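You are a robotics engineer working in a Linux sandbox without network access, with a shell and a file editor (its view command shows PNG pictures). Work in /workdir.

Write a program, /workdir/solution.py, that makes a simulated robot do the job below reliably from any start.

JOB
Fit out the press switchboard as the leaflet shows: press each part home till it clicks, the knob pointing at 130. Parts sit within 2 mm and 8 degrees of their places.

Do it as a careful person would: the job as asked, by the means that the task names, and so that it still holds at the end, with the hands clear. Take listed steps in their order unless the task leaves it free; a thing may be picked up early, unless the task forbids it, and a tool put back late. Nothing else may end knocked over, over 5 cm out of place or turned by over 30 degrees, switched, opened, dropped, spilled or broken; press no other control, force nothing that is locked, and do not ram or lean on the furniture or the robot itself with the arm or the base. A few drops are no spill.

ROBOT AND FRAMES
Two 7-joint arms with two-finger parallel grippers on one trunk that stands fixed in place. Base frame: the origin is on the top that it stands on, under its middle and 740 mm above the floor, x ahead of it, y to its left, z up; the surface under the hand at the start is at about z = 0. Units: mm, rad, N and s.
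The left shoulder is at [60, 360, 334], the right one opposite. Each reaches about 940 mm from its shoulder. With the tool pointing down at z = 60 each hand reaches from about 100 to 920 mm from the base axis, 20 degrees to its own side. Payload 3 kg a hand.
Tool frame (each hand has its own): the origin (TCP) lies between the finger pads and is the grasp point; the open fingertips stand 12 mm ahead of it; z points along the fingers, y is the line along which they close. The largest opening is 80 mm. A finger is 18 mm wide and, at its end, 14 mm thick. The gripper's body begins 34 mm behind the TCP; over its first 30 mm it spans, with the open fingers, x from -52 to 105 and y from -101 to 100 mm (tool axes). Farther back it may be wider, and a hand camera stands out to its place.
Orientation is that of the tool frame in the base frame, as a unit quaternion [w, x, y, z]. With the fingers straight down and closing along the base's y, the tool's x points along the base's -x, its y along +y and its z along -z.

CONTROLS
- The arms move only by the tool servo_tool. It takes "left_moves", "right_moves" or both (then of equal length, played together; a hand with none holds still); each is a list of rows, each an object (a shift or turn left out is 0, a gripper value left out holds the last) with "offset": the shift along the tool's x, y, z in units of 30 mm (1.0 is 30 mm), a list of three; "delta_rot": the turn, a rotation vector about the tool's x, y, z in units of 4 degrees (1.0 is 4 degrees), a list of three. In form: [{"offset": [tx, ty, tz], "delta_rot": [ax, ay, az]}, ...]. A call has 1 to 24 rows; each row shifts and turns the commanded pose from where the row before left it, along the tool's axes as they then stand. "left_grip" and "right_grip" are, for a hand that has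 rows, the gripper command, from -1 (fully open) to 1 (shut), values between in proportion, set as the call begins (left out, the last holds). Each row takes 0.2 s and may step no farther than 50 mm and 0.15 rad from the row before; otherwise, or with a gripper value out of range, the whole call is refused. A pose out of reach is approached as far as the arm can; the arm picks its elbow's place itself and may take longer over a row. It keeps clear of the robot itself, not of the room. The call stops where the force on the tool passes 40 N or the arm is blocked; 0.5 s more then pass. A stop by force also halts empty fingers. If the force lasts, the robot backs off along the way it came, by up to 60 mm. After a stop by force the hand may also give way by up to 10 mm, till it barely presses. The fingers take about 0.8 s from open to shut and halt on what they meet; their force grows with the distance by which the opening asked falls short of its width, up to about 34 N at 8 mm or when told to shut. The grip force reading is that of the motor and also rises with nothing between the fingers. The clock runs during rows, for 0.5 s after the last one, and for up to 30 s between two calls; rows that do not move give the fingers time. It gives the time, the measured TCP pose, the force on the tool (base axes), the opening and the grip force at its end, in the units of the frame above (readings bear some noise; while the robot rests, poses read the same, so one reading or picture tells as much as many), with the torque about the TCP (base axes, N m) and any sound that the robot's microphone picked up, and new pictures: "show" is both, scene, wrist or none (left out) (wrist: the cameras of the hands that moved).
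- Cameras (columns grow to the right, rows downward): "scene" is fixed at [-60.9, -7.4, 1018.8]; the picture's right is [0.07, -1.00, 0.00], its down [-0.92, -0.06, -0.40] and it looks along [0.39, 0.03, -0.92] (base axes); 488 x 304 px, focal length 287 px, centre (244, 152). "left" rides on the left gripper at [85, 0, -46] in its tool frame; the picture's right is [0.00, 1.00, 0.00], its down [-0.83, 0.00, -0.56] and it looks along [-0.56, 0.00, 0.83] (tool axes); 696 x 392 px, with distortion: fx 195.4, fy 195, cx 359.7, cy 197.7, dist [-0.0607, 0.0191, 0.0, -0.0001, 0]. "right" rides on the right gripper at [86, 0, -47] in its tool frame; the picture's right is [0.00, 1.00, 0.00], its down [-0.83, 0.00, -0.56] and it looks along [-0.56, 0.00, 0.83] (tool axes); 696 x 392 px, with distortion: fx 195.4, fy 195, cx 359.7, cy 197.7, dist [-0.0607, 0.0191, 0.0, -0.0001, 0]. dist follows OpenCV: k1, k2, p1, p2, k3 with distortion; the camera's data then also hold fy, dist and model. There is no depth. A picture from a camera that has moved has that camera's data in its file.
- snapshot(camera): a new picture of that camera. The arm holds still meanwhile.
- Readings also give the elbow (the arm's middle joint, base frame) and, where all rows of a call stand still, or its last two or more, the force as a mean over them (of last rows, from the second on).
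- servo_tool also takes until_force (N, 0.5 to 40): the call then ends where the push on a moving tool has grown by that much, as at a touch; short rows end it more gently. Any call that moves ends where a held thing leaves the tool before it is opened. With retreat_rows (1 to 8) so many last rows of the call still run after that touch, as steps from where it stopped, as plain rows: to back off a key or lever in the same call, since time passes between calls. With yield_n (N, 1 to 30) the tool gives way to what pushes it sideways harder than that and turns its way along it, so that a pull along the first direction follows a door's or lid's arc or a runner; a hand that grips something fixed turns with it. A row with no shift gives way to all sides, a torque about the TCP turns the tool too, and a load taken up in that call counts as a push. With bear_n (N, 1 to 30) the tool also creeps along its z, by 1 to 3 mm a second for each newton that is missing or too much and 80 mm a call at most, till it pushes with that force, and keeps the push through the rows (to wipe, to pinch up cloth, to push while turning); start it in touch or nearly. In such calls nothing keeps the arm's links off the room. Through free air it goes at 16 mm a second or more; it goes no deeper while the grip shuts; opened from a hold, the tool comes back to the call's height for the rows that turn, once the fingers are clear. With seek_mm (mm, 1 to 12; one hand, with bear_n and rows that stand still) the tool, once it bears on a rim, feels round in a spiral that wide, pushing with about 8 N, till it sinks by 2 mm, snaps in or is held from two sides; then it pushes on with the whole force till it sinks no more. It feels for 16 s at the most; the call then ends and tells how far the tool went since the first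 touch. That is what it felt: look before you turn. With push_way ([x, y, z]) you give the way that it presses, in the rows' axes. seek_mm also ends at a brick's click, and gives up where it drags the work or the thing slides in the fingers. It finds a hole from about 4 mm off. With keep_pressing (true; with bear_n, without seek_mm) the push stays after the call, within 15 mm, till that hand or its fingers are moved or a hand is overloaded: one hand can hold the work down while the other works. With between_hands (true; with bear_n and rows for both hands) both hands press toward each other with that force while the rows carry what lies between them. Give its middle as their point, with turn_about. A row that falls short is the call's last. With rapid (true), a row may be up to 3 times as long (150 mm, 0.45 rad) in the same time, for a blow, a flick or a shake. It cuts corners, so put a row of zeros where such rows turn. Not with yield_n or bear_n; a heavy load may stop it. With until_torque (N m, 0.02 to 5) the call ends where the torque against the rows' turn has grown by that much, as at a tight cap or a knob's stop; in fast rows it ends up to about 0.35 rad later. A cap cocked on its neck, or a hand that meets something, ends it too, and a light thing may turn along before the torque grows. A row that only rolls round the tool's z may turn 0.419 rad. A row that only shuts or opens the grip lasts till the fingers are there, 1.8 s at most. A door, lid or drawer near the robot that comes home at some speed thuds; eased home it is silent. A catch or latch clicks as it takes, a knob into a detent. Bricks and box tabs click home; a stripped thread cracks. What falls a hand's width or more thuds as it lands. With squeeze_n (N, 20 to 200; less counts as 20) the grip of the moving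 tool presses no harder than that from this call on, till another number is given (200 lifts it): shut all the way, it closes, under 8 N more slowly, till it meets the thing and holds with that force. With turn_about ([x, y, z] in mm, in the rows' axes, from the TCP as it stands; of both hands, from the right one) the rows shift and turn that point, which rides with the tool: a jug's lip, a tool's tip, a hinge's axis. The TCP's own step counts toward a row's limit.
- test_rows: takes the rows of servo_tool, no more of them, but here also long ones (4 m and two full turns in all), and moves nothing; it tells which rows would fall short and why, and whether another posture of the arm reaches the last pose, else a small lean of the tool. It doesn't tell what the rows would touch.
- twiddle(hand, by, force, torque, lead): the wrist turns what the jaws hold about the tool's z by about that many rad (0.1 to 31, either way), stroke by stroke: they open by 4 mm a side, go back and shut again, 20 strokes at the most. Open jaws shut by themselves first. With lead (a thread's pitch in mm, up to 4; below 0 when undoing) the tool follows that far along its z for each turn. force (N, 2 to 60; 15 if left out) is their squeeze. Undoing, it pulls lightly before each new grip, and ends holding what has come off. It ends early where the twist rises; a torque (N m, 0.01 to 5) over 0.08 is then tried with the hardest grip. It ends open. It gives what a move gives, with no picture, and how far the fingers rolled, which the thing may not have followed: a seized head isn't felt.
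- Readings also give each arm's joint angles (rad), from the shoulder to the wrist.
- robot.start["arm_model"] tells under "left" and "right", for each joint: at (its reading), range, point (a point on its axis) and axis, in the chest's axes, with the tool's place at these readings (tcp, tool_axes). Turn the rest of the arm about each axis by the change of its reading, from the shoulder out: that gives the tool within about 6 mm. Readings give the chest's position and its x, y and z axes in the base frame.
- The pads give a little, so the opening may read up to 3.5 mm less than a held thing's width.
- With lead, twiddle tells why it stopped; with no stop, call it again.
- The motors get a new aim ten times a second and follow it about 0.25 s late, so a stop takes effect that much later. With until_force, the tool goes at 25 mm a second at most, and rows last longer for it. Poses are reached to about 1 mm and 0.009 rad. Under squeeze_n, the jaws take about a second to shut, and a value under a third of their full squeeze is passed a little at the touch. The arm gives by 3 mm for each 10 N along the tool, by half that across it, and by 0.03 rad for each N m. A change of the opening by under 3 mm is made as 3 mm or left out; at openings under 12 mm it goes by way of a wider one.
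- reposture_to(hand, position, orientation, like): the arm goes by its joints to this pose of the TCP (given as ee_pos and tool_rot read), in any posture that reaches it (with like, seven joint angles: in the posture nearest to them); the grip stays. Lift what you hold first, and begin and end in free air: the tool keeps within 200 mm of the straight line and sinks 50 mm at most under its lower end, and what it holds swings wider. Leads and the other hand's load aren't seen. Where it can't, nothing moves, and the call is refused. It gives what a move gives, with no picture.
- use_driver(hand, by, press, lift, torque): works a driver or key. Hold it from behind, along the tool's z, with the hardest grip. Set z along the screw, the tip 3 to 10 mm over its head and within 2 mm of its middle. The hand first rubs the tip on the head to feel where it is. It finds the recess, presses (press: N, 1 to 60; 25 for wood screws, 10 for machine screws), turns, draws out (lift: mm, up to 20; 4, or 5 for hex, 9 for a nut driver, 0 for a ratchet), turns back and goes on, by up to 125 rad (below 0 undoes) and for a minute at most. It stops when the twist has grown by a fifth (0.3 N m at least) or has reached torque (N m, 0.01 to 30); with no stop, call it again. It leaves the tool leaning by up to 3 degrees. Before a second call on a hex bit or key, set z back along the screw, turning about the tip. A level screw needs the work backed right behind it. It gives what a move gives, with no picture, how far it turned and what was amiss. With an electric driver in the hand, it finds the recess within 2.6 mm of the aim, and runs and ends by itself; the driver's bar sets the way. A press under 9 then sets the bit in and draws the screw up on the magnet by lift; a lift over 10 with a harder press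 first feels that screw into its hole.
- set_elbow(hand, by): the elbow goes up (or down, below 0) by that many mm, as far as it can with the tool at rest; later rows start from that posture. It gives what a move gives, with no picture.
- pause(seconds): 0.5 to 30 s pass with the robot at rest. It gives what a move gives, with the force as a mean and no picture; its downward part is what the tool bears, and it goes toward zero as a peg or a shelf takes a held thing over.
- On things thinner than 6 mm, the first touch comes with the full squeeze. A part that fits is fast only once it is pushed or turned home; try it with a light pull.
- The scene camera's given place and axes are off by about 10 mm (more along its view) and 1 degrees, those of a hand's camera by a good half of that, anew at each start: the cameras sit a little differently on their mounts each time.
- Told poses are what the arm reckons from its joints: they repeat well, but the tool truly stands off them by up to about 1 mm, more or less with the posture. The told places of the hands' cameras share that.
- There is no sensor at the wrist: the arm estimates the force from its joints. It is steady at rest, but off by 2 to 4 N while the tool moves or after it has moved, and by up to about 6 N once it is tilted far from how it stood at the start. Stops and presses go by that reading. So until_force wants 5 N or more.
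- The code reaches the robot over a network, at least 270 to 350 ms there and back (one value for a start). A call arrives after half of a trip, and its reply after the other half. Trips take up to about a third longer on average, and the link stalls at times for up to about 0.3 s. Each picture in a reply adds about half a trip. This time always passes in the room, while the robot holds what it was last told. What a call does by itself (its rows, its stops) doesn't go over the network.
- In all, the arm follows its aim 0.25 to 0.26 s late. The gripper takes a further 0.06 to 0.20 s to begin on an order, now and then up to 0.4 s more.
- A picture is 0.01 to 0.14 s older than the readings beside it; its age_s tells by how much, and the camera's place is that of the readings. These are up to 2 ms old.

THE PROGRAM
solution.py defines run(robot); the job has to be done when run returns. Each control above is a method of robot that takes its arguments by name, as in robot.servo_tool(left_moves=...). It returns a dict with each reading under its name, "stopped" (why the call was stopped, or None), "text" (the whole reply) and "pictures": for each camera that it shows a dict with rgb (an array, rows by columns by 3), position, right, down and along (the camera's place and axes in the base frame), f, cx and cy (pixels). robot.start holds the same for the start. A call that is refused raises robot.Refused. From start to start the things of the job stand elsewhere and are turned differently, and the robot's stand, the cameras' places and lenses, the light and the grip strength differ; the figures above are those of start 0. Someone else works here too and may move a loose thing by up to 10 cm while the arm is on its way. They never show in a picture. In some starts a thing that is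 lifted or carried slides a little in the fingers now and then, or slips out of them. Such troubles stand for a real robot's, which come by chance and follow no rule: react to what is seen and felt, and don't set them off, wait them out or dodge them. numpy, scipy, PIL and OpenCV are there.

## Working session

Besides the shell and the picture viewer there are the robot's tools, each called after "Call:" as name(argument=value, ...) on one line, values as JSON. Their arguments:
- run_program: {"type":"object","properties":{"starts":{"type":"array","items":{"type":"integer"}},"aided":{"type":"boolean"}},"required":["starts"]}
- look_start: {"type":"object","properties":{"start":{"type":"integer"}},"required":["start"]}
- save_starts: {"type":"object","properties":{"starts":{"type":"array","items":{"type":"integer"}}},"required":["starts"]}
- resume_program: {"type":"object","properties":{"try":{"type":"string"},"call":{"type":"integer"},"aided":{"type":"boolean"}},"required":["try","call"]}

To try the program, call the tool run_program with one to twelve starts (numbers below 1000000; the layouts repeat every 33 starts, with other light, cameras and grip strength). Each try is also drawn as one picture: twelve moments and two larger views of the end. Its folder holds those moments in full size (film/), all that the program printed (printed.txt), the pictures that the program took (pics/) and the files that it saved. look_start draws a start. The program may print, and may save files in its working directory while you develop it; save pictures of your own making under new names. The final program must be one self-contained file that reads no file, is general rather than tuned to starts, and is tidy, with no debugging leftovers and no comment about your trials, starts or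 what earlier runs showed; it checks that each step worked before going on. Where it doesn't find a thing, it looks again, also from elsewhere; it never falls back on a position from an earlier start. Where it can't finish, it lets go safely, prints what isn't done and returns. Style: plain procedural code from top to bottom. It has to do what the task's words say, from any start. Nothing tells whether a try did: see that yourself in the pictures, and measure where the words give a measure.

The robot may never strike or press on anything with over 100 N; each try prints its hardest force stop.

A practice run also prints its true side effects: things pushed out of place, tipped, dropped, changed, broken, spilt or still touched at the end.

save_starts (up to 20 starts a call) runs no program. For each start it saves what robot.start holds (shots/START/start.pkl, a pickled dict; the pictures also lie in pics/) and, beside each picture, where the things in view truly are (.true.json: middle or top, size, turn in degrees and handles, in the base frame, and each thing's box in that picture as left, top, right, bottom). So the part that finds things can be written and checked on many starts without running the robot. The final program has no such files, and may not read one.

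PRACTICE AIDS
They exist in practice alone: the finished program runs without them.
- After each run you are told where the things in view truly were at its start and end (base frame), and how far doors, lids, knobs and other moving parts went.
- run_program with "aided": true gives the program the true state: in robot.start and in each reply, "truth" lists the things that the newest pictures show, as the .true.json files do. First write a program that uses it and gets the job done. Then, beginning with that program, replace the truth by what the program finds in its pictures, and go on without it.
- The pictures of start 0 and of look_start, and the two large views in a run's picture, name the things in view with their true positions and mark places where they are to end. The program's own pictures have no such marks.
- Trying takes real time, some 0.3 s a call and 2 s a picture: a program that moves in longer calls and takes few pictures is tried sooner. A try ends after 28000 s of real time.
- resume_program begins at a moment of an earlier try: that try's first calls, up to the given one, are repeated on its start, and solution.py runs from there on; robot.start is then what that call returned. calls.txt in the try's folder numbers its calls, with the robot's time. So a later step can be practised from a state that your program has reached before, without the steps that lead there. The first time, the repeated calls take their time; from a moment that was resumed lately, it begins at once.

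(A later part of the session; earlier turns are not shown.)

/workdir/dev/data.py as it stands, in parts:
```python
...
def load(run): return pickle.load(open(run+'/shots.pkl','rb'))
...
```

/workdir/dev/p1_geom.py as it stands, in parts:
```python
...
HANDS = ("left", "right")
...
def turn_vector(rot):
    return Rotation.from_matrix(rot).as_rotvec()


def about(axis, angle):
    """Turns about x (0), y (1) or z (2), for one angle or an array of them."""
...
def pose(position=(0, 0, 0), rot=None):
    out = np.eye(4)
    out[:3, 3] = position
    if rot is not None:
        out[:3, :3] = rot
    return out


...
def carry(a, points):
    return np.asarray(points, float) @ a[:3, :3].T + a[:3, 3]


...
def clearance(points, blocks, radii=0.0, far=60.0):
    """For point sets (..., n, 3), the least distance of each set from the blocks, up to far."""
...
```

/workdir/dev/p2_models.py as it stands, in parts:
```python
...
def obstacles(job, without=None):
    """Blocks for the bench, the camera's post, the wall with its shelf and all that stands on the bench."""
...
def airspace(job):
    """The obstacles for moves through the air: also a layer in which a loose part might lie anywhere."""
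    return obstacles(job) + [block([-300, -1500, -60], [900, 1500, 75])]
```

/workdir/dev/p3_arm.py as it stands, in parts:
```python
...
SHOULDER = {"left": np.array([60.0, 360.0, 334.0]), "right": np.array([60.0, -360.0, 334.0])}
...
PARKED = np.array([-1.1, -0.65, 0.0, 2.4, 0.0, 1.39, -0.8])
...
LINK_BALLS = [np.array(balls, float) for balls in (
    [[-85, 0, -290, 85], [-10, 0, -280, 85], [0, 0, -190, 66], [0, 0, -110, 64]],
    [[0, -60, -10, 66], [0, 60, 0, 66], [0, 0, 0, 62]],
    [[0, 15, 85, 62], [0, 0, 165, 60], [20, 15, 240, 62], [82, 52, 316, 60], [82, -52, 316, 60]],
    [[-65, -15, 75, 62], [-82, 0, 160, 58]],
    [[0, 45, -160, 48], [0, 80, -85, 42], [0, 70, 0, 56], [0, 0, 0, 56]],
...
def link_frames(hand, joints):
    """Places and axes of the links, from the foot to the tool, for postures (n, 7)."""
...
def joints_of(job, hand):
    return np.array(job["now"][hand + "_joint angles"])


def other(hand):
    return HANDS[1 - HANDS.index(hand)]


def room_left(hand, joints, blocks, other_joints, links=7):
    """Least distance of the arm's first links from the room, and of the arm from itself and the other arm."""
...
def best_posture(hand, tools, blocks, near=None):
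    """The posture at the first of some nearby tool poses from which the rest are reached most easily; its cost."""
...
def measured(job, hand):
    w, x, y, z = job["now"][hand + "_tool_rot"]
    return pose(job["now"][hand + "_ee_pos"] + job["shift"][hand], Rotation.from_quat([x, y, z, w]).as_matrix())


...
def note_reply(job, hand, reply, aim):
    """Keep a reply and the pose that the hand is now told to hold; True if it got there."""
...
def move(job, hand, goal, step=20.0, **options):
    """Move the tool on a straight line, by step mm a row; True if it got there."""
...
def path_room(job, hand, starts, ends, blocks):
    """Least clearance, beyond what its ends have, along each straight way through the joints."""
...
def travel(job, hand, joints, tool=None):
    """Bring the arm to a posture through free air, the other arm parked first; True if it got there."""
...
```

View /workdir/start0/pics/000_scene.png

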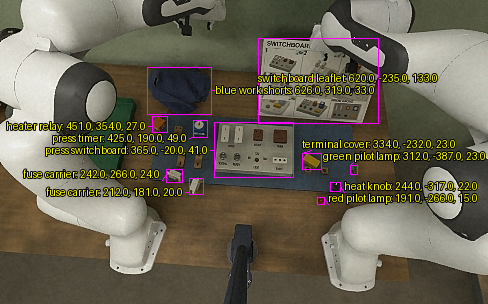

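```bash
cd /workdir && ls runs runs/011_start2 shots/0 tmp | head -120; cat dev/data.py; cut -c1-260 runs/011_start2/log.txt | awk '!s[substr($0,index($0," "))]++' | head -150
```

```text
runs:
002_start1
004_start0
005_start0
006_start0
007_start10
008_start23
009_start21
009_start5
009_start6
010_start16
010_start17
010_start19
010_start2
010_start22
010_start29
010_start32
010_start9
011_start17
011_start2

runs/011_start2:
calls.txt
film
film.png
log.txt
pics
printed.txt
solution.py
views.pkl

shots/0:
pics
start.pkl

tmp:
a.png
a.py
all.txt
b.png
b.py
ba.py
c.png
c.py
cal.pkl
cal.py
carve.py
d.py
e.py
f.py
fits.pkl
g.py
h.py
he0.pkl
i.py
m.png
m1.png
p.py
p2.py
p3.py
p4.py
sc0.png
sc1.png
sc2.png
t.py
import sys, pickle, glob, numpy as np, cv2, os
RUNS = sorted(glob.glob('/workdir/runs/009_start*')+glob.glob('/workdir/runs/010_start*')+['/workdir/runs/007_start10'])
def load(run): return pickle.load(open(run+'/shots.pkl','rb'))
def sheet(f, ims, cols):
    H=max(i.shape[0] for i in ims);W=max(i.shape[1] for i in ims)
    ims=[cv2.copyMakeBorder(np.ascontiguousarray(i),0,H-i.shape[0],0,W-i.shape[1],0) for i in ims]
    while len(ims)%cols: ims.append(ims[0]*0)
    cv2.imwrite(f,np.vstack([np.hstack(ims[i:i+cols]) for i in range(0,len(ims),cols)])[:,:,::-1])
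def code(*names):
    ns={}
    for n in names: exec(compile(open('/workdir/dev/'+n+'.py').read(), '/workdir/dev/'+n+'.py','exec'), ns)
    return ns
[26|2|v6] calibrated right 6 0.54 [ 365.9 -470.2    1.2] [-4.   9.6  3.2]
[42|2|v8] refused left [0.8 0.8 0.4 1.4 0.6 0.8 1. ] [ 1.2  0.9  0.   1.1 -0.2  0.6  2. ] it found no way there; nothing moved
[48|2|v9] calibrated left 3 0.55 [ 364.1 -470.5   -0.2] [ 1.   5.4 -4.1]
[48|3|v9] sightings fuse [array([-153.7,  196.6]), array([-65.4, 338.2])]
[48|4|v9] refused left [ 1.   1.   0.2  1.  -0.   0.8 -2.7] [ 1.1  0.6  0.2  1.8  0.4  0.9 -2.3] it found no way there; nothing moved
[58|4|v10] refused left [ 1.   0.5 -0.1  1.7  0.5  1.1  0.9] [1.2 0.7 0.  1.6 0.4 1.  1.8] it found no way there; nothing moved
[69|5|v12] measured fuse left 0.60 (array([-157.9,  197.4,   13.3]), array([-0. , -0.9, -0.3]), [229])
[69|5|v12] sightings fuse [array([-65.4, 338.2]), array([ 71.8, 367.2])]
[79|6|v15] measured fuse left 0.53 (array([-61.5, 333.5,  23.5]), array([-0. , -1. ,  0.3]), [231])
[79|6|v15] sightings relay [array([ -1.5, 183. ])]
[93|7|v18] measured relay left 0.44 (array([ -3.4, 180.8,  26.8]), array([0., 1., 0.]), [148, 84, 70, 59])
[93|7|v18] sightings timer [array([ 82.9, 359.7]), array([ 86.3, 391.8])]
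[106|8|v21] measured timer left 0.41 (array([ 80.8, 361.1,  33.7]), array([0., 1., 0.]), [147, 94, 77, 64, 40, 28, -24, -27])
[106|8|v21] sightings red lamp [array([-200.2, -306.7])]
[124|9|v24] measured red lamp right 0.47 (array([-204.5, -317.2,   10.5]), array([0.9, 0.3, 0.1]), [96])
[124|9|v24] sightings green lamp [array([-109.4, -281.8])]
[136|10|v27] measured green lamp right 0.45 (array([ -92.9, -268.5,   22.8]), array([0.9, 0.3, 0.1]), [78])
[136|10|v27] sightings knob [array([ -81.9, -377.6])]
[154|11|v31] measured knob right 0.45 (array([ -81.1, -373.9,   21.9]), array([ 0., -0., -1.]), [189, 63, 55, 50, -56, -61, -71, -74])
[154|12|v31] sightings cover [array([  35.6, -278.4])]
[170|12|v34] measured cover right 0.60 (array([  33.7, -277.8,   22.9]), array([-0., -0., -1.]), [254])
[170|16|v34] plans fuse ['left w44 cost 3.6 b35>c36 az90', 'left w44 cost 4.7 b42>c64 az90']
[187|16|v35]   still fuse 0.48 52 [ 0.2 -0.1 -0.1] [-0.   0.1 -0.1]
[187|16|v35]   still fuse 0.52 28 [ 0.6 -0.5 -0. ] [-0.  0. -0.]
[187|16|v35]   still relay 0.00 -49 [ 0.  -0.1  0. ] [0. 0. 0.]
[203|17|v38] measured relay left 0.39 (array([ -3.1, 180.9,  26.9]), array([0., 1., 0.]), [89, 43, 39, 24])
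[206|18|v38] refused left [ 1.3  0.8 -0.2  1.5  0.1  0.9  1.9] [ 1.3  0.5 -0.1  1.5  0.1  1.1  1.8] it found no way there; nothing moved
[208|18|v38] refused left [ 1.3  0.5 -0.1  1.5  0.1  1.1  1.8] [1.1 0.8 0.1 1.5 0.5 1.2 0.8] it found no way there; nothing moved
[213|18|v39]   still fuse 0.45 43 [ 0.4  0.2 -0.1] [ 0.   0.1 -0.1]
[213|18|v39]   still fuse 0.50 25 [ 0.6 -0.2  0. ] [-0.   0.  -0.1]
[213|18|v39]   still relay 0.00 -49 [ 0. -0.  0.] [0. 0. 0.]
[218|18|v39]   at pick [ 0.1 -0.   0.4] [ 0.  -0.   0.2] None [-0.2, -0.3, 1.6]
[221|18|v39]   gripped 43.5 44.0 [0.1, -0.3, 1.6]
[223|18|v39] refused left [0.8 0.8 0.4 1.5 0.2 1.1 1. ] [0.8 0.8 0.6 1.4 0.1 0.6 0.3] it found no way there; nothing moved
[223|18|v39] refused left [0.8 0.8 0.4 1.5 0.2 1.1 1. ] [0.9 0.8 0.4 1.4 0.4 0.6 0.1] it found no way there; nothing moved
[223|18|v39] refused left [0.8 0.8 0.4 1.5 0.2 1.1 1. ] [0.8 0.8 0.5 1.4 0.2 0.6 0.2] it found no way there; nothing moved
[223|18|v40]   in hand 0.54 90 [ 0.1 -0.1  0.1] [0.  0.1 0.1]
[223|18|v40] replan left w44 cost 1.2 b35>c36 az90
[223|18|v41]   in hand 0.54 91 [ 0.1 -0.1 -0. ] [0.  0.1 0.1]
[223|18|v42]   in hand 0.55 93 [-0.1 -0.   0. ] [ 0.  -0.2  0. ]
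[223|18|v42] refused left [0.8 0.8 0.4 1.5 0.2 1.1 1. ] [0.8 0.8 0.5 1.4 0.1 0.6 0.3] it found no way there; nothing moved
[223|18|v43]   in hand 0.55 92 [ 0. -0. -0.] [0.  0.1 0. ]
[223|19|v44]   in hand 0.54 91 [-0. -0.  0.] [ 0. -0.  0.]
[223|19|v45]   in hand 0.54 90 [ 0. -0.  0.] [-0.   0.1  0. ]
[223|19|v46]   in hand 0.54 91 [ 0.1 -0.  -0.1] [0.  0.3 0.1]
[223|19|v46] replan left w44 cost 1.2 b35>c37 az90
[223|19|v46] lost fuse 43.5 None
[244|19|v47] refused left [ 0.8  0.6  0.4  1.8  0.2  0.7 -1.6] [ 1.1  0.6  0.2  1.8  0.3  0.9 -2.3] it found no way there; nothing moved
[244|19|v47] refused left [ 0.8  0.6  0.4  1.8  0.2  0.7 -1.6] [1.2 0.7 0.  1.6 0.4 1.  1.8] it found no way there; nothing moved
[257|20|v49] measured fuse left 0.59 (array([-157.4,  195.5,   13. ]), array([-0. , -1. , -0.3]), [217])
[257|21|v49] plans fuse ['left w44 cost 3.8 b33>c40 az90', 'left w44 cost 4.7 b42>c64 az90']
[262|21|v49] refused left [ 1.   0.5  0.1  1.8  0.3  1.  -0.1] [1.1 0.7 0.1 1.6 0.5 1.1 0.9] it found no way there; nothing moved
[266|21|v50]   still fuse 0.54 66 [ 0.3  0.3 -0.1] [-0.   0.1 -0.1]
[266|21|v50]   still fuse 0.48 19 [ 0.5 -0.4 -0. ] [-0.  -0.  -0.1]
[266|21|v50]   still relay 0.08 -44 [ 1.  -0.1  0. ] [ 0. -0. -0.]
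[272|21|v50]   at pick [0.5 0.5 0.4] [ 0. -0. -0.] None [-0.2, 0.2, 0.9]
[275|21|v50]   gripped 43.5 44.0 [-0.1, 0.1, 0.8]
[277|21|v50] refused left [1.  0.8 0.3 1.6 0.4 1.1 1. ] [0.9 0.8 0.5 1.4 0.2 0.5 0.2] it found no way there; nothing moved
[277|21|v50] refused left [1.  0.8 0.3 1.6 0.4 1.1 1. ] [1.  0.7 0.3 1.4 0.5 0.5 0.1] it found no way there; nothing moved
[277|21|v50] refused left [1.  0.8 0.3 1.6 0.4 1.1 1. ] [0.9 0.7 0.5 1.4 0.3 0.5 0.2] it found no way there; nothing moved
[277|21|v51]   in hand 0.52 86 [-0.3 -0.2 -0.2] [ 0.1 -0.1 -0.1]
[277|21|v51] replan left w44 cost 1.3 b33>c40 az90
[277|21|v52]   in hand 0.53 90 [-0.  -0.1  0. ] [-0.  -0.1 -0.1]
[277|21|v53]   in hand 0.52 87 [-0.  -0.1  0. ] [-0.  -0.1 -0. ]
[277|21|v54]   in hand 0.53 89 [-0.  -0.1  0. ] [-0. -0. -0.]
[277|21|v55]   in hand 0.53 89 [-0. -0.  0.] [-0. -0. -0.]
[289|21|v56]   in hand 0.43 51 [ 0.5 -0.  -0.5] [-0.1 -1.5  0.1]
[289|21|v56]   board 0.52 [ 0.3 -0.4  0.1] [-0.  -0.  -0.1]
[292|21|v56]   at lead [-0.2  0.1  0.3] [-0.4 -0.1  0.1] None
[296|21|v56]   pushed [0.1 1.5 0.1] [-1.4 -0.3  0.5] ['snap'] stopped in row 10 (left hand): it sank and bears again, or is held from two sides; the commanded pose is now the measured one  the tool's z of: [3.491, -3.316] / the left tool went since the first t
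[299|22|v56] plans fuse ['right w44 cost 4.9 b50>c56 az90']
[316|22|v57]   still fuse 0.59 81 [-0.4  0.4  0.1] [ 0. -0. -0.]
[316|22|v57]   still relay 0.53 66 [-0.3  0.3 -0.1] [-0.  -0.   0.1]
[316|22|v57]   still timer 0.50 78 [ 0.6  0.7 -0.2] [ 0.1 -0.1 -0.2]
[322|22|v57]   at pick [-0.6  0.2  0.1] [ 0.  -0.2  0.1] None [-0.2, -0.6, 1.6]
[324|22|v57]   gripped 43.2 44.0 [-0.6, 0.2, 0.9]
[326|22|v57] refused right [ 2.2  0.1 -1.1  2.8 -1.1  0.9 -0.4] [ 2.1 -0.7 -1.7  2.6 -1.3  1.7 -3.3] it found no way there; nothing moved
[326|22|v57] swing differs right [-0.7 -0.   0.7  2.5 -0.8  1.8 -3.4] [-0.003, -0.005, -0.024, 2.505, -0.82, 1.756, -3.349] None
[340|22|v58]   in hand 0.31 11 [-2.2 -0.  -1.2] [ 0.1 -0.  -0.2]
[340|22|v58]   in hand 0.34 23 [-2.6 -0.1 -1.1] [-0.6  0.5 -1.2]
[340|22|v58]   board 0.36 [0.2 0.5 0.2] [ 0.  -0.  -0.1]
[344|22|v58]   at lead [-0.4 -0.  -0. ] [ 0.2 -0.   0.3] None
[349|22|v58]   pushed [-0.6  1.4  0.9] [-2.3  0.5  1. ] ['snap'] stopped in row 10 (right hand): it sank and bears again, or is held from two sides; the commanded pose is now the measured one e tool's z of: [5.411, -0.349] / the right tool went since the first
[352|24|v58] plans relay ['right w36 cost 3.0 b58>c32 az-90']
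[362|24|v59]   still relay 0.45 45 [-0.3  0.8 -0. ] [ 0.  -0.  -0.6]
[368|24|v59]   at pick [-0.3 -0.1 -0. ] [-0.2 -0.   0.3] None [0.3, -0.9, 0.9]
[370|25|v59]   gripped 35.7 36.0 [0.8, -0.8, -0.2]
[377|25|v60]   in hand 0.52 76 [-2.4 -0.   0.4] [0.3 1.8 0. ]
[377|25|v60]   board 0.61 [ 0.2 -0.1  0. ] [-0.1 -0.1  0. ]
[381|25|v60]   at lead [-0.2  0.1 -0.6] [ 0.1 -0.1 -0.3] None
[385|25|v60]   pushed [-0.9 -0.1  2.8] [ 2.6 -0.2 -0.3] [] stopped in row 10 (right hand): it sank and bears again, or is held from two sides; the commanded pose is now the measured one urn about the tool's z of: [4.712, -2.094] / the right tool went since the
[401|25|v60]   pressed [ 0.1  1.9 -1. ] [0.5 0.2 0.1] ['snap'] None
[403|31|v60] plans timer ['right w44 cost 6.3 b62>c28 az-90']
[413|31|v61]   still timer 0.40 32 [-0.2  0.1 -0. ] [-0.  -0.  -0.6]
[419|31|v61]   at pick [-0.3 -0.3 -0.8] [-0.   0.2 -0.2] None [2.4, -2.3, 2.1]
[422|31|v61]   gripped 43.5 44.0 [2.1, -2.5, 1.3]
[431|31|v62]   in hand 0.43 61 [-2.8 -0.2  0.3] [ 0.3 -1.  -0.3]
[431|31|v62]   board 0.48 [ 0.2  0.7 -0.1] [-0. -0.  0.]
[434|31|v62]   at lead [ 0.  -0.2 -0.3] [ 0.3 -0.1  0. ] None
[439|31|v62]   pushed [ 0.2 -0.9  0.1] [1.8 0.9 0.1] ['snap'] stopped in row 10 (right hand): it sank and bears again, or is held from two sides; the commanded pose is now the measured one e tool's z of: [4.712, -1.047] / the right tool went since the first to
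[442|32|v62] plans red lamp ['right w21 cost 3.7 c26>b68 az91']
[448|32|v63]   still red lamp 0.54 43 [ 0.1  0.4 -0.1] [ 0.   0.  -0.1]
[448|32|v63]   still green lamp 0.50 45 [-0.6  0.3 -0.1] [ 0.  -0.  -0.4]
[448|32|v63]   still knob 0.45 28 [ 0.3 -0.2 -0. ] [0. 0. 0.]
[454|32|v63]   at pick [-0.3 -0.4 -0.9] [-0.1  0.   0.3] None [0.1, -0.9, 1.2]
[456|32|v63]   gripped 20.1 21.4 [-0.1, -1.1, 0.2]
[466|32|v64]   in hand 0.36 12 [-0.4  0.1  0.6] [0.  1.4 0.1]
[466|32|v64]   board 0.57 [0.1 0.3 0.1] [-0. -0.  0.]
[469|32|v64]   at lead [-0.2 -0.3 -0.4] [ 0.   0.1 -0.1] None
[474|32|v64]   pushed [-0.6  0.8 -1.1] [-1.3  0.1 -0.2] ['snap'] stopped in row 10 (right hand): it sank and bears again, or is held from two sides; the commanded pose is now the measured one he tool's z of: [2.094, -3.491] / the right tool went since the firs
[477|34|v64] plans green lamp ['right w21 cost 3.9 b38>c56 az-142']
[485|34|v65]   still green lamp 0.41 20 [-0.2 -0.2  0. ] [ 0.   0.  -0.4]
[485|34|v65]   still knob 0.35 18 [-0.2 -0.3 -0. ] [ 0.  -0.  -0.1]
[485|34|v65]   still cover 0.65 89 [-0.2  0.   0.1] [-0. -0. -0.]
[491|34|v65]   at pick [ 0.4 -0.1 -0.6] [ 0.   0.1 -0.2] None [-0.3, 0.3, 0.0]
[493|34|v65]   gripped 19.7 21.4 [0.1, 0.4, -0.3]
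[495|34|v65] no path right [-0.9  0.2 -0.4  2.5  1.   0.9  0.6] [-2.2  0.9  0.8  2.8 -2.4 -0.3  0.3]
[495|34|v66]   in hand 0.38 21 [-2.1 -0.1 -0.3] [ 0.1  0.7 -0.1]
[495|37|v66] replan right w21 cost 3.8 b38>b37 az50 lay [-102.  337.   23.] [0.9 0.3 0.1] THEN left w21 cost 3.6 b50>c44 az110
[504|37|v67]   in hand 0.40 25 [-0.5  0.   0.4] [-0.   0.7  0. ]
[507|37|v67]   laid [-0.4 -0.2 -0.3] [ 0.   0.1 -0.2] None
[525|38|v70] measured green lamp right 0.53 (array([-95.9, 337. ,  22.8]), array([1. , 0.2, 0.1]), [118])
[525|38|v70] plans green lamp ['right w21 cost 3.5 b54>c40 az-132']
[532|38|v71]   still green lamp 0.54 37 [ 0.  -0.4 -0. ] [ 0.  -0.  -0.1]
[537|38|v71]   at pick [ 0.3  0.2 -0.2] [-0.   0.2 -0.1] None [0.0, -1.6, 0.6]
[539|38|v71]   gripped 19.7 21.4 [0.0, -1.1, 0.8]
[541|38|v71] no path right [ 0.3  0.4  0.5  2.3 -0.2  1.5  0.1] [-2.   0.6  1.   2.8 -2.5 -0.3  0.7]
[541|39|v72]   in hand 0.57 52 [-2.1 -0.  -0.9] [ 0.1  0.3 -0.1]
[541|39|v72] replan none
[541|39|v72] lost green lamp 19.7 None
[564|39|v74] refused right [-1.7  0.7  2.   2.5 -1.2  1.3  1.4] [-1.1  0.8  1.6  2.9 -1.3  0.8  0.9] it found no way there; nothing moved
[571|40|v75] measured green lamp right 0.49 (array([-95.5, 336.6,  22.8]), array([1. , 0.1, 0.1]), [107])
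[571|40|v75] plans green lamp ['right w21 cost 3.4 b50>c44 az-136']
[578|40|v76]   still green lamp 0.50 31 [ 0.1 -0.2 -0. ] [ 0.  -0.   0.1]
[583|40|v76]   at pick [ 0.1 -0.6 -0.3] [-0.  -0.  -0.2] None [0.4, -2.0, 1.5]
[586|40|v76]   gripped 19.4 21.4 [0.2, -1.5, 2.6]
[588|41|v76] no path right [ 0.5  0.3  0.3  2.4 -0.1  1.4  0. ] [-2.1  0.7  1.   2.8 -2.5 -0.3  0.6]
[588|41|v77]   in hand 0.53 39 [-2.5  0.1  0.4] [-0.  -1.7  0. ]
[588|43|v77] replan right w21 cost 4.0 b50>b52 az68 lay [-101.  337.   23.] [1.  0.1 0.1] THEN right w21 cost 3.5 b46>c48 az-136
[593|43|v78]   in hand 0.52 42 [-0.5  0.1  0.5] [-0.1  1.2  0.1]
[596|43|v78]   laid [-0.2 -0.3  0.4] [-0.   0.1 -0.1] None
[614|43|v81] measured green lamp right 0.48 (array([-100. ,  339.4,   22.9]), array([ 1. , -0. ,  0.1]), [100])
[614|44|v81] plans green lamp ['left w21 cost 3.9 b46>c48 az107']
[629|44|v82]   still green lamp 0.48 28 [ 0.7 -0.2 -0. ] [ 0. -0. -0.]
[634|44|v82]   at pick [-0.1  0.  -0.2] [-0.1 -0.2  0.1] None [0.0, 1.5, 1.8]
[636|44|v82]   gripped 20.1 21.4 [-0.2, 1.5, 1.7]
[640|44|v82] refused left [1.  0.5 0.3 1.9 1.  0.  0.2] [ 1.2  0.9  0.1  1.6  0.3 -0.2 -0.4] it found no way there; nothing moved
[640|44|v82] refused left [1.  0.5 0.3 1.9 1.  0.  0.2] [ 1.2  0.9  0.1  1.6  0.2 -0.2 -0.3] it found no way there; nothing moved
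[640|44|v82] refused left [1.  0.5 0.3 1.9 1.  0.  0.2] [ 1.2  0.9  0.1  1.6  0.3 -0.2 -0.3] it found no way there; nothing moved
[640|44|v83]   in hand 0.42 24 [-0.  -0.1 -0.2] [-0.  -0.3  0. ]
```

```bash
cd /workdir && cat dev/collect.py | head -40; head -c 1500 runs/011_start2/calls.txt; grep -h refused runs/011_start17/log.txt | cut -c1-130 | awk '!s[substr($0,index($0," "))]++' | head -30
```

```text
def start_job(robot):
    job = {"robot": robot, "now": robot.start, "heard": [], "held": dict.fromkeys(HANDS), "board": None,
           "board_for": {}, "parts": [], "clutter": [], "aim": {}}
    for hand in HANDS:
        job["aim"][hand] = measured(job, hand)
    return job

SHOTS = []
def shoot(job, hand, tag):
    r = job["robot"].snapshot(camera=hand)
    SHOTS.append(dict(hand=hand, tag=tag, pic=r["pictures"][hand], tool=measured(job, hand), width=opening(job, hand), truth=r["truth"]))
    return r["truth"]

def look(job, hand, eye, target, tag):
    for cost, q, tool in viewpoints(job, hand, np.array(eye, float), target, obstacles(job))[:3]:
        if travel(job, hand, q, tool):
            return shoot(job, hand, tag)
    log(job, "no view", hand, tag, eye)

def run(robot):
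    job = start_job(robot)
    travel(job, "left", PARKED)
    truth = look(job, "right", [300, -220, 450], [365, -220, 0], "first")
    b = [t for t in truth if t["name"] in ("press switchboard", "electrical parts board")][0]["centre"]
    job["board"] = B = pose([b[0], b[1], 0])
    job["clutter"] = [block([110, 200, 0], [380, 470, 125], B)]
    things = {}
    def add(truth):
        for t in truth or []:
            if any(k in t["name"] for k in ("fuse", "relay", "timer", "lamp", "knob", "cover")):
                things[tuple(t["centre"])] = t
        job["parts"] = [dict(kind=t["name"], pose=pose(c), exact=False, held=False) for c, t in things.items()]
    add(truth)
    for hand, s in (("right", -1), ("left", 1)):
        views = [([-40, 250 * s, 300], [-20, 220 * s, 0]), ([0, 130 * s, 220], [20, 10 * s, 60]), ([-110, 0, 220], [10, 0, 60]),
                 ([90, 20 * s, 230], [20, 20, 60]), ([0, -120 * s, 230], [20, 0, 60])]
        for i, (eye, target) in enumerate(views):
            add(look(job, hand, carry(B, eye), carry(B, target), "survey" if i == 0 else "calib"))
        for c, t in list(things.items()):
1 2.5 s servo_tool
2 4.2 s reposture_to
3 7.2 s reposture_to
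4 9.2 s reposture_to
5 11.2 s reposture_to
6 11.6 s snapshot
7 14.7 s reposture_to
8 15.0 s snapshot
9 16.9 s reposture_to
10 17.2 s snapshot
11 19.5 s reposture_to
12 19.8 s snapshot
13 23.1 s reposture_to
14 23.5 s snapshot
15 25.9 s reposture_to
16 26.2 s snapshot
17 30.0 s reposture_to
18 33.1 s reposture_to
19 36.3 s reposture_to
20 36.6 s snapshot
21 39.6 s reposture_to
22 39.9 s snapshot
23 41.8 s reposture_to
24 48.0 s reposture_to
25 48.4 s snapshot
26 54.9 s reposture_to
27 55.2 s snapshot
28 58.2 s reposture_to
29 64.9 s reposture_to
30 65.2 s snapshot
31 67.4 s reposture_to
32 69.3 s reposture_to
33 69.7 s snapshot
34 73.5 s reposture_to
35 73.8 s snapshot
36 76.0 s reposture_to
37 76.3 s snapshot
38 79.4 s reposture_to
39 79.7 s snapshot
40 82.4 s reposture_to
41 84.1 s reposture_to
42 84.4 s snapshot
43 86.2 s reposture_to
44 87.9 s reposture_to
45 88.2 s snapshot
46 93.0 s reposture_to
47 93.3 s snapshot
48 95.7 s reposture_to
49 97.2 s reposture_to
50 97.5 s snapshot
51 99.5 s reposture_to
52 102.0 s reposture_to
53 102.4 s snapshot
54 104.0 s reposture_to
55 106.2 s reposture_to
56 106.5 s snapshot
57 109.8 s reposture_to
58 112.9 s reposture_to
59 115.5 s reposture_to
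60 115.8 s snapshot
61 117.6 s reposture_to
62 119.3 s reposture_to
63 119.6 s snapshot
64 122.5 s reposture_to
65 124.2 s reposture_to
66 124.5 s snapshot
67 126.8 s reposture_to
68 128.9 s reposture_to
69 129.2 s snapshot
70 131.8 s[179|11|v28] refused left [0.9 0.7 0.3 1.5 0.2 0.9 0.5] [ 1.2  0.8 -0.1  1.4  0.3  0.9  1.8] it found no way there; nothing moved
[190|12|v29] refused left [ 0.9  0.9  0.6  1.  -0.2  0.9 -2.4] [ 0.8  0.9  0.6  1.4 -0.2  0.6 -1.4] it found no way there; nothing
[190|12|v29] refused left [ 0.9  0.9  0.6  1.  -0.2  0.9 -2.4] [ 1.1  0.9  0.2  1.3  0.1  0.7 -3.2] it found no way there; nothing
[190|12|v29] refused left [ 0.9  0.9  0.6  1.  -0.2  0.9 -2.4] [1.2 0.8 0.1 1.4 0.5 0.8 1. ] it found no way there; nothing moved
[190|12|v29] refused left [ 0.9  0.9  0.6  1.  -0.2  0.9 -2.4] [1.2 1.  0.1 1.  0.1 1.1 2. ] it found no way there; nothing moved
[190|12|v29] refused left [ 0.9  0.9  0.6  1.  -0.2  0.9 -2.4] [ 1.2  0.9  0.   1.3  0.5  0.6 -0. ] it found no way there; nothing
[190|12|v29] refused left [ 0.9  0.9  0.6  1.  -0.2  0.9 -2.4] [ 1.1  1.3  0.4  0.6 -0.   1.4 -2.1] it found no way there; nothing
[190|12|v29] refused left [ 0.9  0.9  0.6  1.  -0.2  0.9 -2.4] [1.  0.8 0.4 1.3 0.  0.6 0.7] it found no way there; nothing moved
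[190|12|v29] refused left [ 0.9  0.9  0.6  1.  -0.2  0.9 -2.4] [ 0.7  1.4  1.2  1.  -1.   1.2 -3.4] it found no way there; nothing
[311|23|v47] refused right [ 0.7  0.1  0.1  2.2  0.3  0.2 -1.9] [-0.2  0.1  0.1  2.8  1.   0.6  0.5] it found no way there; nothin
```

```bash
cd /workdir && cat > dev/exp_rep.py <<'EOF'
def run(robot):
    job = {"robot": robot, "now": robot.start, "heard": [], "failed": [], "board": None, "hands": HANDS,
           "held": dict.fromkeys(HANDS), "shift": dict.fromkeys(HANDS, np.zeros(3)), "parts": []}
    job["aim"] = {hand: measured(job, hand) for hand in HANDS}
    b = [t for t in robot.start["truth"] if t["name"] in ("press switchboard", "electrical parts board")][0]["centre"]
    for hand in HANDS:
        x, y, _ = job["aim"][hand][:3, 3]
        if x > 420:
            move(job, hand, pose([420, y + 0.35 * (SHOULDER[hand][1] - y), 370], job["aim"][hand][:3, :3]), 30)
    job["board"] = B = pose([b[0], b[1], 0])
    rng = np.random.default_rng(int(abs(robot.start["left_ee_pos"][0]) * 10))
    data = []
    for hand in HANDS:
        travel(job, other(hand), PARKED)
        n = 0
        while n < 70:
            p = carry(B, [rng.uniform(-220, 120), rng.uniform(-420, 420), rng.uniform(115, 230)])
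            tilt, az, roll = rng.uniform(0, 1.1), rng.uniform(0, 6.28), rng.uniform(-3.14, 3.14)
            tool = pose(p, about(2, az) @ about(1, np.pi - tilt) @ about(2, rng.choice([0, np.pi]) if tilt > 0.4 else roll))
            blocks = airspace(job)
            if clearance(carry(tool, LINK_BALLS[-1][:, :3]), blocks, LINK_BALLS[-1][:, 3]) < 15: continue
            q, cost = best_posture(hand, [tool], blocks, near=joints_of(job, hand))
            if q is None or cost > 7: continue
            q0 = joints_of(job, hand)
            if path_room(job, hand, q0[None], q[None], blocks)[0] < 0: continue
            places = link_frames(hand, np.linspace(q0, q, 9))[-1][0]
            stray = np.linalg.norm(places - np.linspace(places[0], places[-1], 9), axis=1).max()
            if stray > 150 or places[:, 2].min() < min(places[0, 2], places[-1, 2]) - 35: continue
            n += 1
            x, y, z, w = Rotation.from_matrix(tool[:3, :3]).as_quat().tolist()
            rec = dict(hand=hand, q0=q0, q=q, other=joints_of(job, other(hand)), tool=tool, board=B, cost=cost, t0=job["now"]["time"])
            try:
                reply = robot.reposture_to(hand=hand, position=tool[:3, 3].tolist(), orientation=[w, x, y, z], like=q.tolist())
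                note_reply(job, hand, reply, tool)
                rec.update(ok=True, got=joints_of(job, hand), stopped=reply["stopped"], t1=reply["time"], text=reply["text"][:300])
            except robot.Refused as e:
                start = job["aim"][hand]
                rows = [{"offset": (start[:3, :3].T @ (tool[:3, 3] - start[:3, 3]) / 30).tolist(), "delta_rot": (np.degrees(turn_vector(start[:3, :3].T @ tool[:3, :3])) / 4).tolist()}]
                try: t = robot.test_rows(**{hand + "_moves": rows})["text"]
                except robot.Refused as e2: t = str(e2)
                rec.update(ok=False, text=str(e), test=t)
            data.append(rec)
            pickle.dump(data, open("rep.pkl", "wb"))
EOF
cat dev/p1_geom.py dev/devtools.py dev/p2_models.py dev/p3_arm.py dev/exp_rep.py > solution.py
python - <<'EOF'
import pickle,json,glob
for n in range(33):
    t=json.load(open(glob.glob('/workdir/shots/%d/pics/*scene*.true.json'%n)[0]))
    t=t if isinstance(t,list) else t.get('things',t)
    b=[x for x in t if 'board' in x['name'] and 'leaflet' not in x['name']]
    print(n,[ (x.get('centre') or x.get('middle'))[:2] for x in b],end='; ')
EOF
```

```text
0 [[365.0, -20.0]]; 1 [[365.0, -20.0], [365.0, -20.0]]; 2 [[365.0, -470.0], [365.0, -470.0]]; 3 [[365.0, 80.0], [365.0, 80.0]]; 4 [[365.0, -20.0], [365.0, -20.0]]; 5 []; 6 [[365.0, 80.0], [365.0, 80.0]]; 7 [[365.0, -370.0], [365.0, -370.0]]; 8 []; 9 [[365.0, 80.0], [365.0, 80.0]]; 10 []; 11 [[365.0, 80.0], [365.0, 80.0]]; 12 [[365.0, 80.0], [365.0, 80.0]]; 13 [[365.0, -20.0], [365.0, -20.0]]; 14 [[365.0, 80.0], [365.0, 80.0]]; 15 []; 16 [[365.0, -420.0], [365.0, -420.0]]; 17 [[365.0, -20.0], [365.0, -20.0]]; 18 [[365.0, 80.0], [365.0, 80.0]]; 19 [[365.0, 80.0], [365.0, 80.0]]; 20 []; 21 [[365.0, -370.0], [365.0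, -370.0]]; 22 [[365.0, -370.0], [365.0, -370.0]]; 23 []; 24 [[365.0, -20.0], [365.0, -20.0]]; 25 [[365.0, -20.0], [365.0, -20.0]]; 26 [[365.0, 80.0], [365.0, 80.0]]; 27 [[365.0, -20.0], [365.0, -20.0]]; 28 []; 29 [[365.0, 80.0], [365.0, 80.0]]; 30 [[365.0, -470.0], [365.0, -470.0]]; 31 [[365.0, 80.0], [365.0, 80.0]]; 32 []; 
```

Call:
run_program(starts=[2,3,7], aided=true)

```text
start 2: the program ran to its end; ended at 532 s after 153 calls; force stops 0; side effects: none; picture: runs/012_start2/film.png
truly, at the start (base frame, mm): fuse carrier middle [303.0, -136.0, 24.0], turned 142.0 degrees; fuse carrier middle [207.0, -272.0, 14.0], turned 175.0 degrees; heater relay middle [362.0, -289.0, 27.0], turned -61.0 degrees; press timer middle [445.0, -108.0, 34.0], turned 73.0 degrees; red pilot lamp middle [161.0, -787.0, 11.0], turned 22.0 degrees; green pilot lamp middle [272.0, -739.0, 23.0], turned -75.0 degrees; heat knob middle [284.0, -844.0, 22.0], turned 106.0 degrees; terminal cover middle [399.0, -748.0, 23.0], turned 94.0 degrees; blue work shorts middle [626.0, -130.0, 33.0], its own corners (two of the hem, then the upper outer ends) [[574.0, -122.0, 1.0], [579.0, -239.0, 1.0], [687.0, -253.0, 3.0], [714.0, -104.0, 3.0]], the middle of its top edge [643.0, -208.0, 1.0], 18% lying open; press switchboard middle [365.0, -470.0, 41.0], turned -90.0 degrees; electrical parts board middle [365.0, -470.0, 13.0], turned -90.0 degrees; switchboard leaflet middle [627.0, -644.0, 133.0], turned -92.0 degrees
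truly, at the end (base frame, mm): fuse carrier middle [303.0, -136.0, 24.0], turned 142.0 degrees; fuse carrier middle [207.0, -272.0, 14.0], turned 175.0 degrees; heater relay middle [362.0, -289.0, 27.0], turned -61.0 degrees; press timer middle [445.0, -108.0, 34.0], turned 73.0 degrees; red pilot lamp middle [161.0, -787.0, 11.0], turned 22.0 degrees; green pilot lamp middle [272.0, -739.0, 23.0], turned -75.0 degrees; heat knob middle [284.0, -844.0, 22.0], turned 106.0 degrees; terminal cover middle [399.0, -748.0, 23.0], turned 94.0 degrees; press switchboard middle [365.0, -470.0, 41.0], turned -90.0 degrees; electrical parts board middle [365.0, -470.0, 13.0], turned -90.0 degrees; switchboard leaflet middle [627.0, -644.0, 133.0], turned -92.0 degrees; blue work shorts middle [626.0, -130.0, 33.0], its own corners (two of the hem, then the upper outer ends) [[574.0, -122.0, 1.0], [579.0, -239.0, 1.0], [687.0, -253.0, 3.0], [714.0, -104.0, 3.0]], the middle of its top edge [643.0, -208.0, 1.0], 18% lying open

start 3: the program ran to its end; ended at 537 s after 152 calls; force stops 0; side effects: none; picture: runs/012_start3/film.png
truly, at the start (base frame, mm): fuse carrier middle [270.0, 416.0, 24.0], turned -119.0 degrees; fuse carrier middle [249.0, 276.0, 24.0], turned 162.0 degrees; heater relay middle [475.0, 403.0, 27.0], turned 100.0 degrees; press timer middle [402.0, 420.0, 34.0], turned 92.0 degrees; red pilot lamp middle [285.0, -288.0, 23.0], turned -28.0 degrees; green pilot lamp middle [230.0, -342.0, 11.0], turned -117.0 degrees; heat knob middle [311.0, -151.0, 22.0], turned 16.0 degrees; terminal cover middle [444.0, -133.0, 23.0], turned 136.0 degrees; switchboard leaflet middle [621.0, -82.0, 133.0], turned -90.0 degrees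; blue work shorts middle [626.0, 420.0, 33.0], its own corners (two of the hem, then the upper outer ends) [[573.0, 428.0, 1.0], [578.0, 311.0, 1.0], [687.0, 297.0, 3.0], [714.0, 446.0, 3.0]], the middle of its top edge [642.0, 342.0, 1.0], 18% lying open; press switchboard middle [365.0, 80.0, 41.0], turned -90.0 degrees; electrical parts board middle [365.0, 80.0, 13.0], turned -90.0 degrees
truly, at the end (base frame, mm): fuse carrier middle [270.0, 416.0, 24.0], turned -119.0 degrees; fuse carrier middle [249.0, 276.0, 24.0], turned 162.0 degrees; heater relay middle [475.0, 403.0, 27.0], turned 100.0 degrees; press timer middle [402.0, 420.0, 34.0], turned 92.0 degrees; green pilot lamp middle [230.0, -342.0, 11.0], turned -117.0 degrees; heat knob middle [311.0, -151.0, 22.0], turned 16.0 degrees; terminal cover middle [444.0, -133.0, 23.0], turned 136.0 degrees; press switchboard middle [365.0, 80.0, 41.0], turned -90.0 degrees; electrical parts board middle [365.0, 80.0, 13.0], turned -90.0 degrees; switchboard leaflet middle [621.0, -82.0, 133.0], turned -90.0 degrees

start 7: the program ran to its end; ended at 483 s after 155 calls; force stops 0; side effects: none; picture: runs/012_start7/film.png
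truly, at the start (base frame, mm): fuse carrier middle [327.0, 4.0, 24.0], turned -62.0 degrees; fuse carrier middle [361.0, -156.0, 24.0], turned 9.0 degrees; heater relay middle [248.0, -178.0, 27.0], turned 168.0 degrees; press timer middle [425.0, -160.0, 49.0], turned -90.0 degrees; red pilot lamp middle [237.0, -611.0, 23.0], turned 139.0 degrees; green pilot lamp middle [262.0, -811.0, 11.0], turned 40.0 degrees; heat knob middle [288.0, -659.0, 22.0], turned -32.0 degrees; terminal cover middle [463.0, -594.0, 23.0], turned -174.0 degrees; switchboard leaflet middle [617.0, -587.0, 133.0], turned -91.0 degrees; press switchboard middle [365.0, -370.0, 41.0], turned -90.0 degrees; blue work shorts middle [626.0, -30.0, 33.0], its own corners (two of the hem, then the upper outer ends) [[574.0, -22.0, 1.0], [579.0, -139.0, 1.0], [687.0, -153.0, 3.0], [714.0, -4.0, 3.0]], the middle of its top edge [642.0, -108.0, 1.0], 18% lying open; electrical parts board middle [365.0, -370.0, 13.0], turned -90.0 degrees
truly, at the end (base frame, mm): fuse carrier middle [327.0, 4.0, 24.0], turned -62.0 degrees; fuse carrier middle [361.0, -156.0, 24.0], turned 9.0 degrees; heater relay middle [248.0, -178.0, 27.0], turned 168.0 degrees; press timer middle [425.0, -160.0, 49.0], turned -90.0 degrees; red pilot lamp middle [237.0, -611.0, 23.0], turned 139.0 degrees; green pilot lamp middle [262.0, -811.0, 11.0], turned 40.0 degrees; heat knob middle [288.0, -659.0, 22.0], turned -32.0 degrees; terminal cover middle [463.0, -594.0, 23.0], turned -174.0 degrees; press switchboard middle [365.0, -370.0, 41.0], turned -90.0 degrees; electrical parts board middle [365.0, -370.0, 13.0], turned -90.0 degrees; switchboard leaflet middle [617.0, -587.0, 133.0], turned -91.0 degrees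; wooden stacking cup middle [310.0, 640.0, 17.0], turned -90.0 degrees
```

```bash
cd /workdir && export OMP_NUM_THREADS=1 OPENBLAS_NUM_THREADS=1 && cat > tmp/r.py <<'EOF'
import sys; sys.path.insert(0,'/workdir/dev')
from lib import *
D=sum([pickle.load(open(f,'rb')) for f in sorted(glob.glob('/workdir/runs/012_*/rep.pkl'))],[])
print(len(D),sum(not d['ok'] for d in D))
for d in D:
    job=dict(board=d['board'],parts=[])
    qs=np.linspace(d['q0'],d['q'],15)
    r,s=room_left(d['hand'],qs,obstacles(job),d['other'])
    d['r'],d['s']=r,s
    if not d['ok']:
        t=d['test'].replace('\n',' / ')
        print(d['hand'][0],d['board'][1,3],d['tool'][:3,3].round(),d['tool'][:3,2].round(1),d['q'].round(1),'room %.0f/%.0f self %.0f/%.0f'%(r[-1],r.min(),s[-1],s.min()),t[:170])
ok=[d for d in D if d['ok']]
print('ok self', np.sort([d['s'][-1] for d in ok])[:30].round(),'room',np.sort([d['r'][-1] for d in ok])[:10].round())
print('differs',[(d['q'].round(1),d['got'].round(1)) for d in ok if np.abs(d['q']-d['got']).max()>0.2])
print([d['stopped'] for d in ok if d['stopped']])
EOF
python tmp/r.py
```

```text
420 20
l -470.0 [ 328. -401.  159.] [-0.1 -0.  -1. ] [ 1.1  1.3  0.2  0.5 -0.2  1.4  0.6] room 60/60 self 74/74 every row is in reach
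l -470.0 [ 254. -375.  192.] [-0.3 -0.3 -0.9] [ 1.1  0.7  0.2  1.4  0.3  0.8 -1.3] room 60/48 self 22/22 every row is in reach
l -470.0 [ 274. -366.  165.] [ 0. -0. -1.] [ 0.9  0.9  0.6  1.2 -0.5  1.1 -2.2] room 60/60 self 36/36 left hand would fall short: row 1 (row 1: the arm would meet the other arm; short by 36.0 mm and 0.14 rad; no clear posture reaches the last pose from here; it does with 
l -470.0 [ 264. -278.  124.] [-0.  0. -1.] [ 1.2  0.6  0.1  1.7 -0.1  0.9 -2.5] room 60/60 self 28/28 every row is in reach
l -470.0 [ 322. -443.  185.] [ 0.3 -0.4 -0.9] [ 1.2  0.9  0.2  1.2 -0.5  0.6  0.6] room 54/39 self 30/27 left hand would fall short: row 1 (row 1: the arm would meet the other arm; short by 23.0 mm and 0.105 rad; no clear posture reaches the last pose from here; it does with
r -470.0 [ 285. -570.  137.] [-0.1 -0.  -1. ] [ 0.4 -0.8 -1.3  2.9 -1.2  0.9 -2.9] room 56/56 self 116/116 every row is in reach
r -470.0 [ 362. -379.  218.] [ 0.6  0.1 -0.8] [ 0.3 -0.6 -0.9  2.9 -2.5 -0.1  1.7] room 60/60 self 38/38 right hand would fall short: row 1 (row 1: joint 4 at its end (1 is at the shoulder); short by 154.0 mm and 0.436 rad; another posture of the arm reaches the last pose)
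r -470.0 [ 248. -614.  123.] [-0.  -0.1 -1. ] [ 0.2 -0.8 -1.4  2.9 -1.4  0.9 -1.1] room 57/40 self 99/99 every row is in reach
l 80.0 [300. 259. 163.] [ 0.5  0.6 -0.6] [ 2.1 -0.8 -1.3  3.  -1.4  1.8 -3.4] room 60/60 self 68/68 every row is in reach
r 80.0 [ 353. -325.  201.] [ 0.1 -0.2 -1. ] [ 1.1 -1.2 -1.1  3.  -1.3  1.3 -3.1] room 60/60 self 107/107 every row is in reach
r 80.0 [ 300. -307.  221.] [ 0.3 -0.6 -0.7] [ 1.9 -1.6 -1.2  3.  -1.4  2.4 -0.4] room 60/60 self 12/12 every row is in reach
r 80.0 [ 155. -120.  186.] [-0.2  0.  -1. ] [ 2.1 -1.5 -1.3  3.  -1.1  1.4  1.7] room 60/60 self 65/65 every row is in reach
l -370.0 [ 315. -418.  198.] [-0.  -0.1 -1. ] [ 0.9  1.1  0.7  0.8 -0.6  1.2 -3.4] room 60/58 self 42/42 left hand would fall short: row 1 (row 1: the arm would meet the other arm; short by 7.0 mm and 0.052 rad; no clear posture reaches the last pose from here; it does with 
l -370.0 [ 162. -151.  176.] [-0.   0.3 -1. ] [ 1.1  0.3  0.3  2.1 -0.1  1.   1.6] room 60/60 self 16/16 left hand would fall short: row 1 (row 1: joint 2, 7 at its end (1 is at the shoulder); short by 28.0 mm and 0.349 rad; no clear posture reaches the last pose from here; 
l -370.0 [ 242. -389.  136.] [-0.3 -0.7 -0.7] [ 0.9  0.8  0.5  1.6  0.8  0.3 -1.6] room 31/31 self 32/32 left hand would fall short: row 1 (row 1: the arm would meet the other arm; short by 44.0 mm and 0.262 rad; another posture of the arm reaches the last pose)
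l -370.0 [ 337. -385.  118.] [ 0.2 -0.1 -1. ] [ 1.2  1.   0.   1.2 -0.3  0.9 -1.4] room 32/32 self 44/44 every row is in reach
l -370.0 [ 263. -326.  132.] [-0.3 -0.1 -1. ] [ 1.1  0.8  0.2  1.5  0.2  0.9 -2.9] room 39/39 self 42/42 every row is in reach
l -370.0 [ 241. -264.  127.] [-0.1 -0.  -1. ] [ 1.1  0.6  0.2  1.8 -0.   0.8 -1.5] room 58/49 self 39/39 every row is in reach
r -370.0 [ 336. -421.  143.] [-0.  0. -1.] [ 0.8 -1.1 -1.4  3.  -1.3  1.1 -2.9] room 60/60 self 94/94 every row is in reach
r -370.0 [ 378. -244.  122.] [ 0.   0.3 -1. ] [ 1.5 -0.7 -1.6  2.9 -1.1  0.5  1.1] room 26/26 self 100/100 every row is in reach
ok self [19. 22. 24. 25. 25. 26. 27. 28. 31. 38. 40. 40. 42. 42. 44. 44. 44. 44. 44. 45. 45. 46. 47. 48. 49. 49. 51. 51. 55. 57.] room [16. 18. 19. 20. 20. 20. 23. 23. 24. 25.]
differs [(array([ 0.9,  0. , -1.1,  2.5, -0.8,  1.4, -0.5]), array([ 0.6,  0. , -0.8,  2.5, -0.8,  1.5, -0.5])), (array([-0.6, -0. ,  0.2,  2.5, -0. ,  0.7,  1.4]), array([-0.4, -0. , -0.1,  2.5, -0. ,  0.7,  1.4])), (array([-0.1, -0. , -1.2,  2.7,  0.1,  0.6, -2.4]), array([-0.3, -0. , -1. ,  2.7,  0.1,  0.6, -2.4])), (array([-0.6, -0.2,  1. ,  2.8,  2.5, -0.1, -1.8]), array([-0.6, -0.2,  1. ,  2.9,  2.4, -0.1, -1.6])), (array([ 2.2, -0.4, -1.2,  2.8,  2.5, -0.2, -3.2]), array([ 2.1, -0.4, -1.2,  2.8,  2.3, -0.2, -2.9])), (array([ 0.6,  0. ,  0.6,  2.4, -0.1,  0.7, -1.6]), array([ 1.2,  0. ,  0. ,  2.4, -0.1,  0.7, -1.6])), (array([ 1.6, -0.1, -0.3,  2.5,  1. ,  0.6, -1.8]), array([ 1.4, -0.1, -0.1,  2.5,  1. ,  0.6, -1.9])), (array([-0.2,  0. , -0.7,  2.4,  0.3,  1.2, -2.6]), array([-0.4,  0. , -0.5,  2.4,  0.3,  1.2, -2.6])), (array([ 0.2,  0. , -0.4,  2.6, -0.4,  0.7,  1.1]), array([-0. ,  0. , -0.2,  2.6, -0.4,  0.7,  1.1])), (array([-0.3, -0.2,  0.2,  2.8,  2.4, -0.2, -2.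 ]), array([-0.2, -0.2,  0.1,  2.8,  2.2, -0.2, -1.8]))]
[]
```

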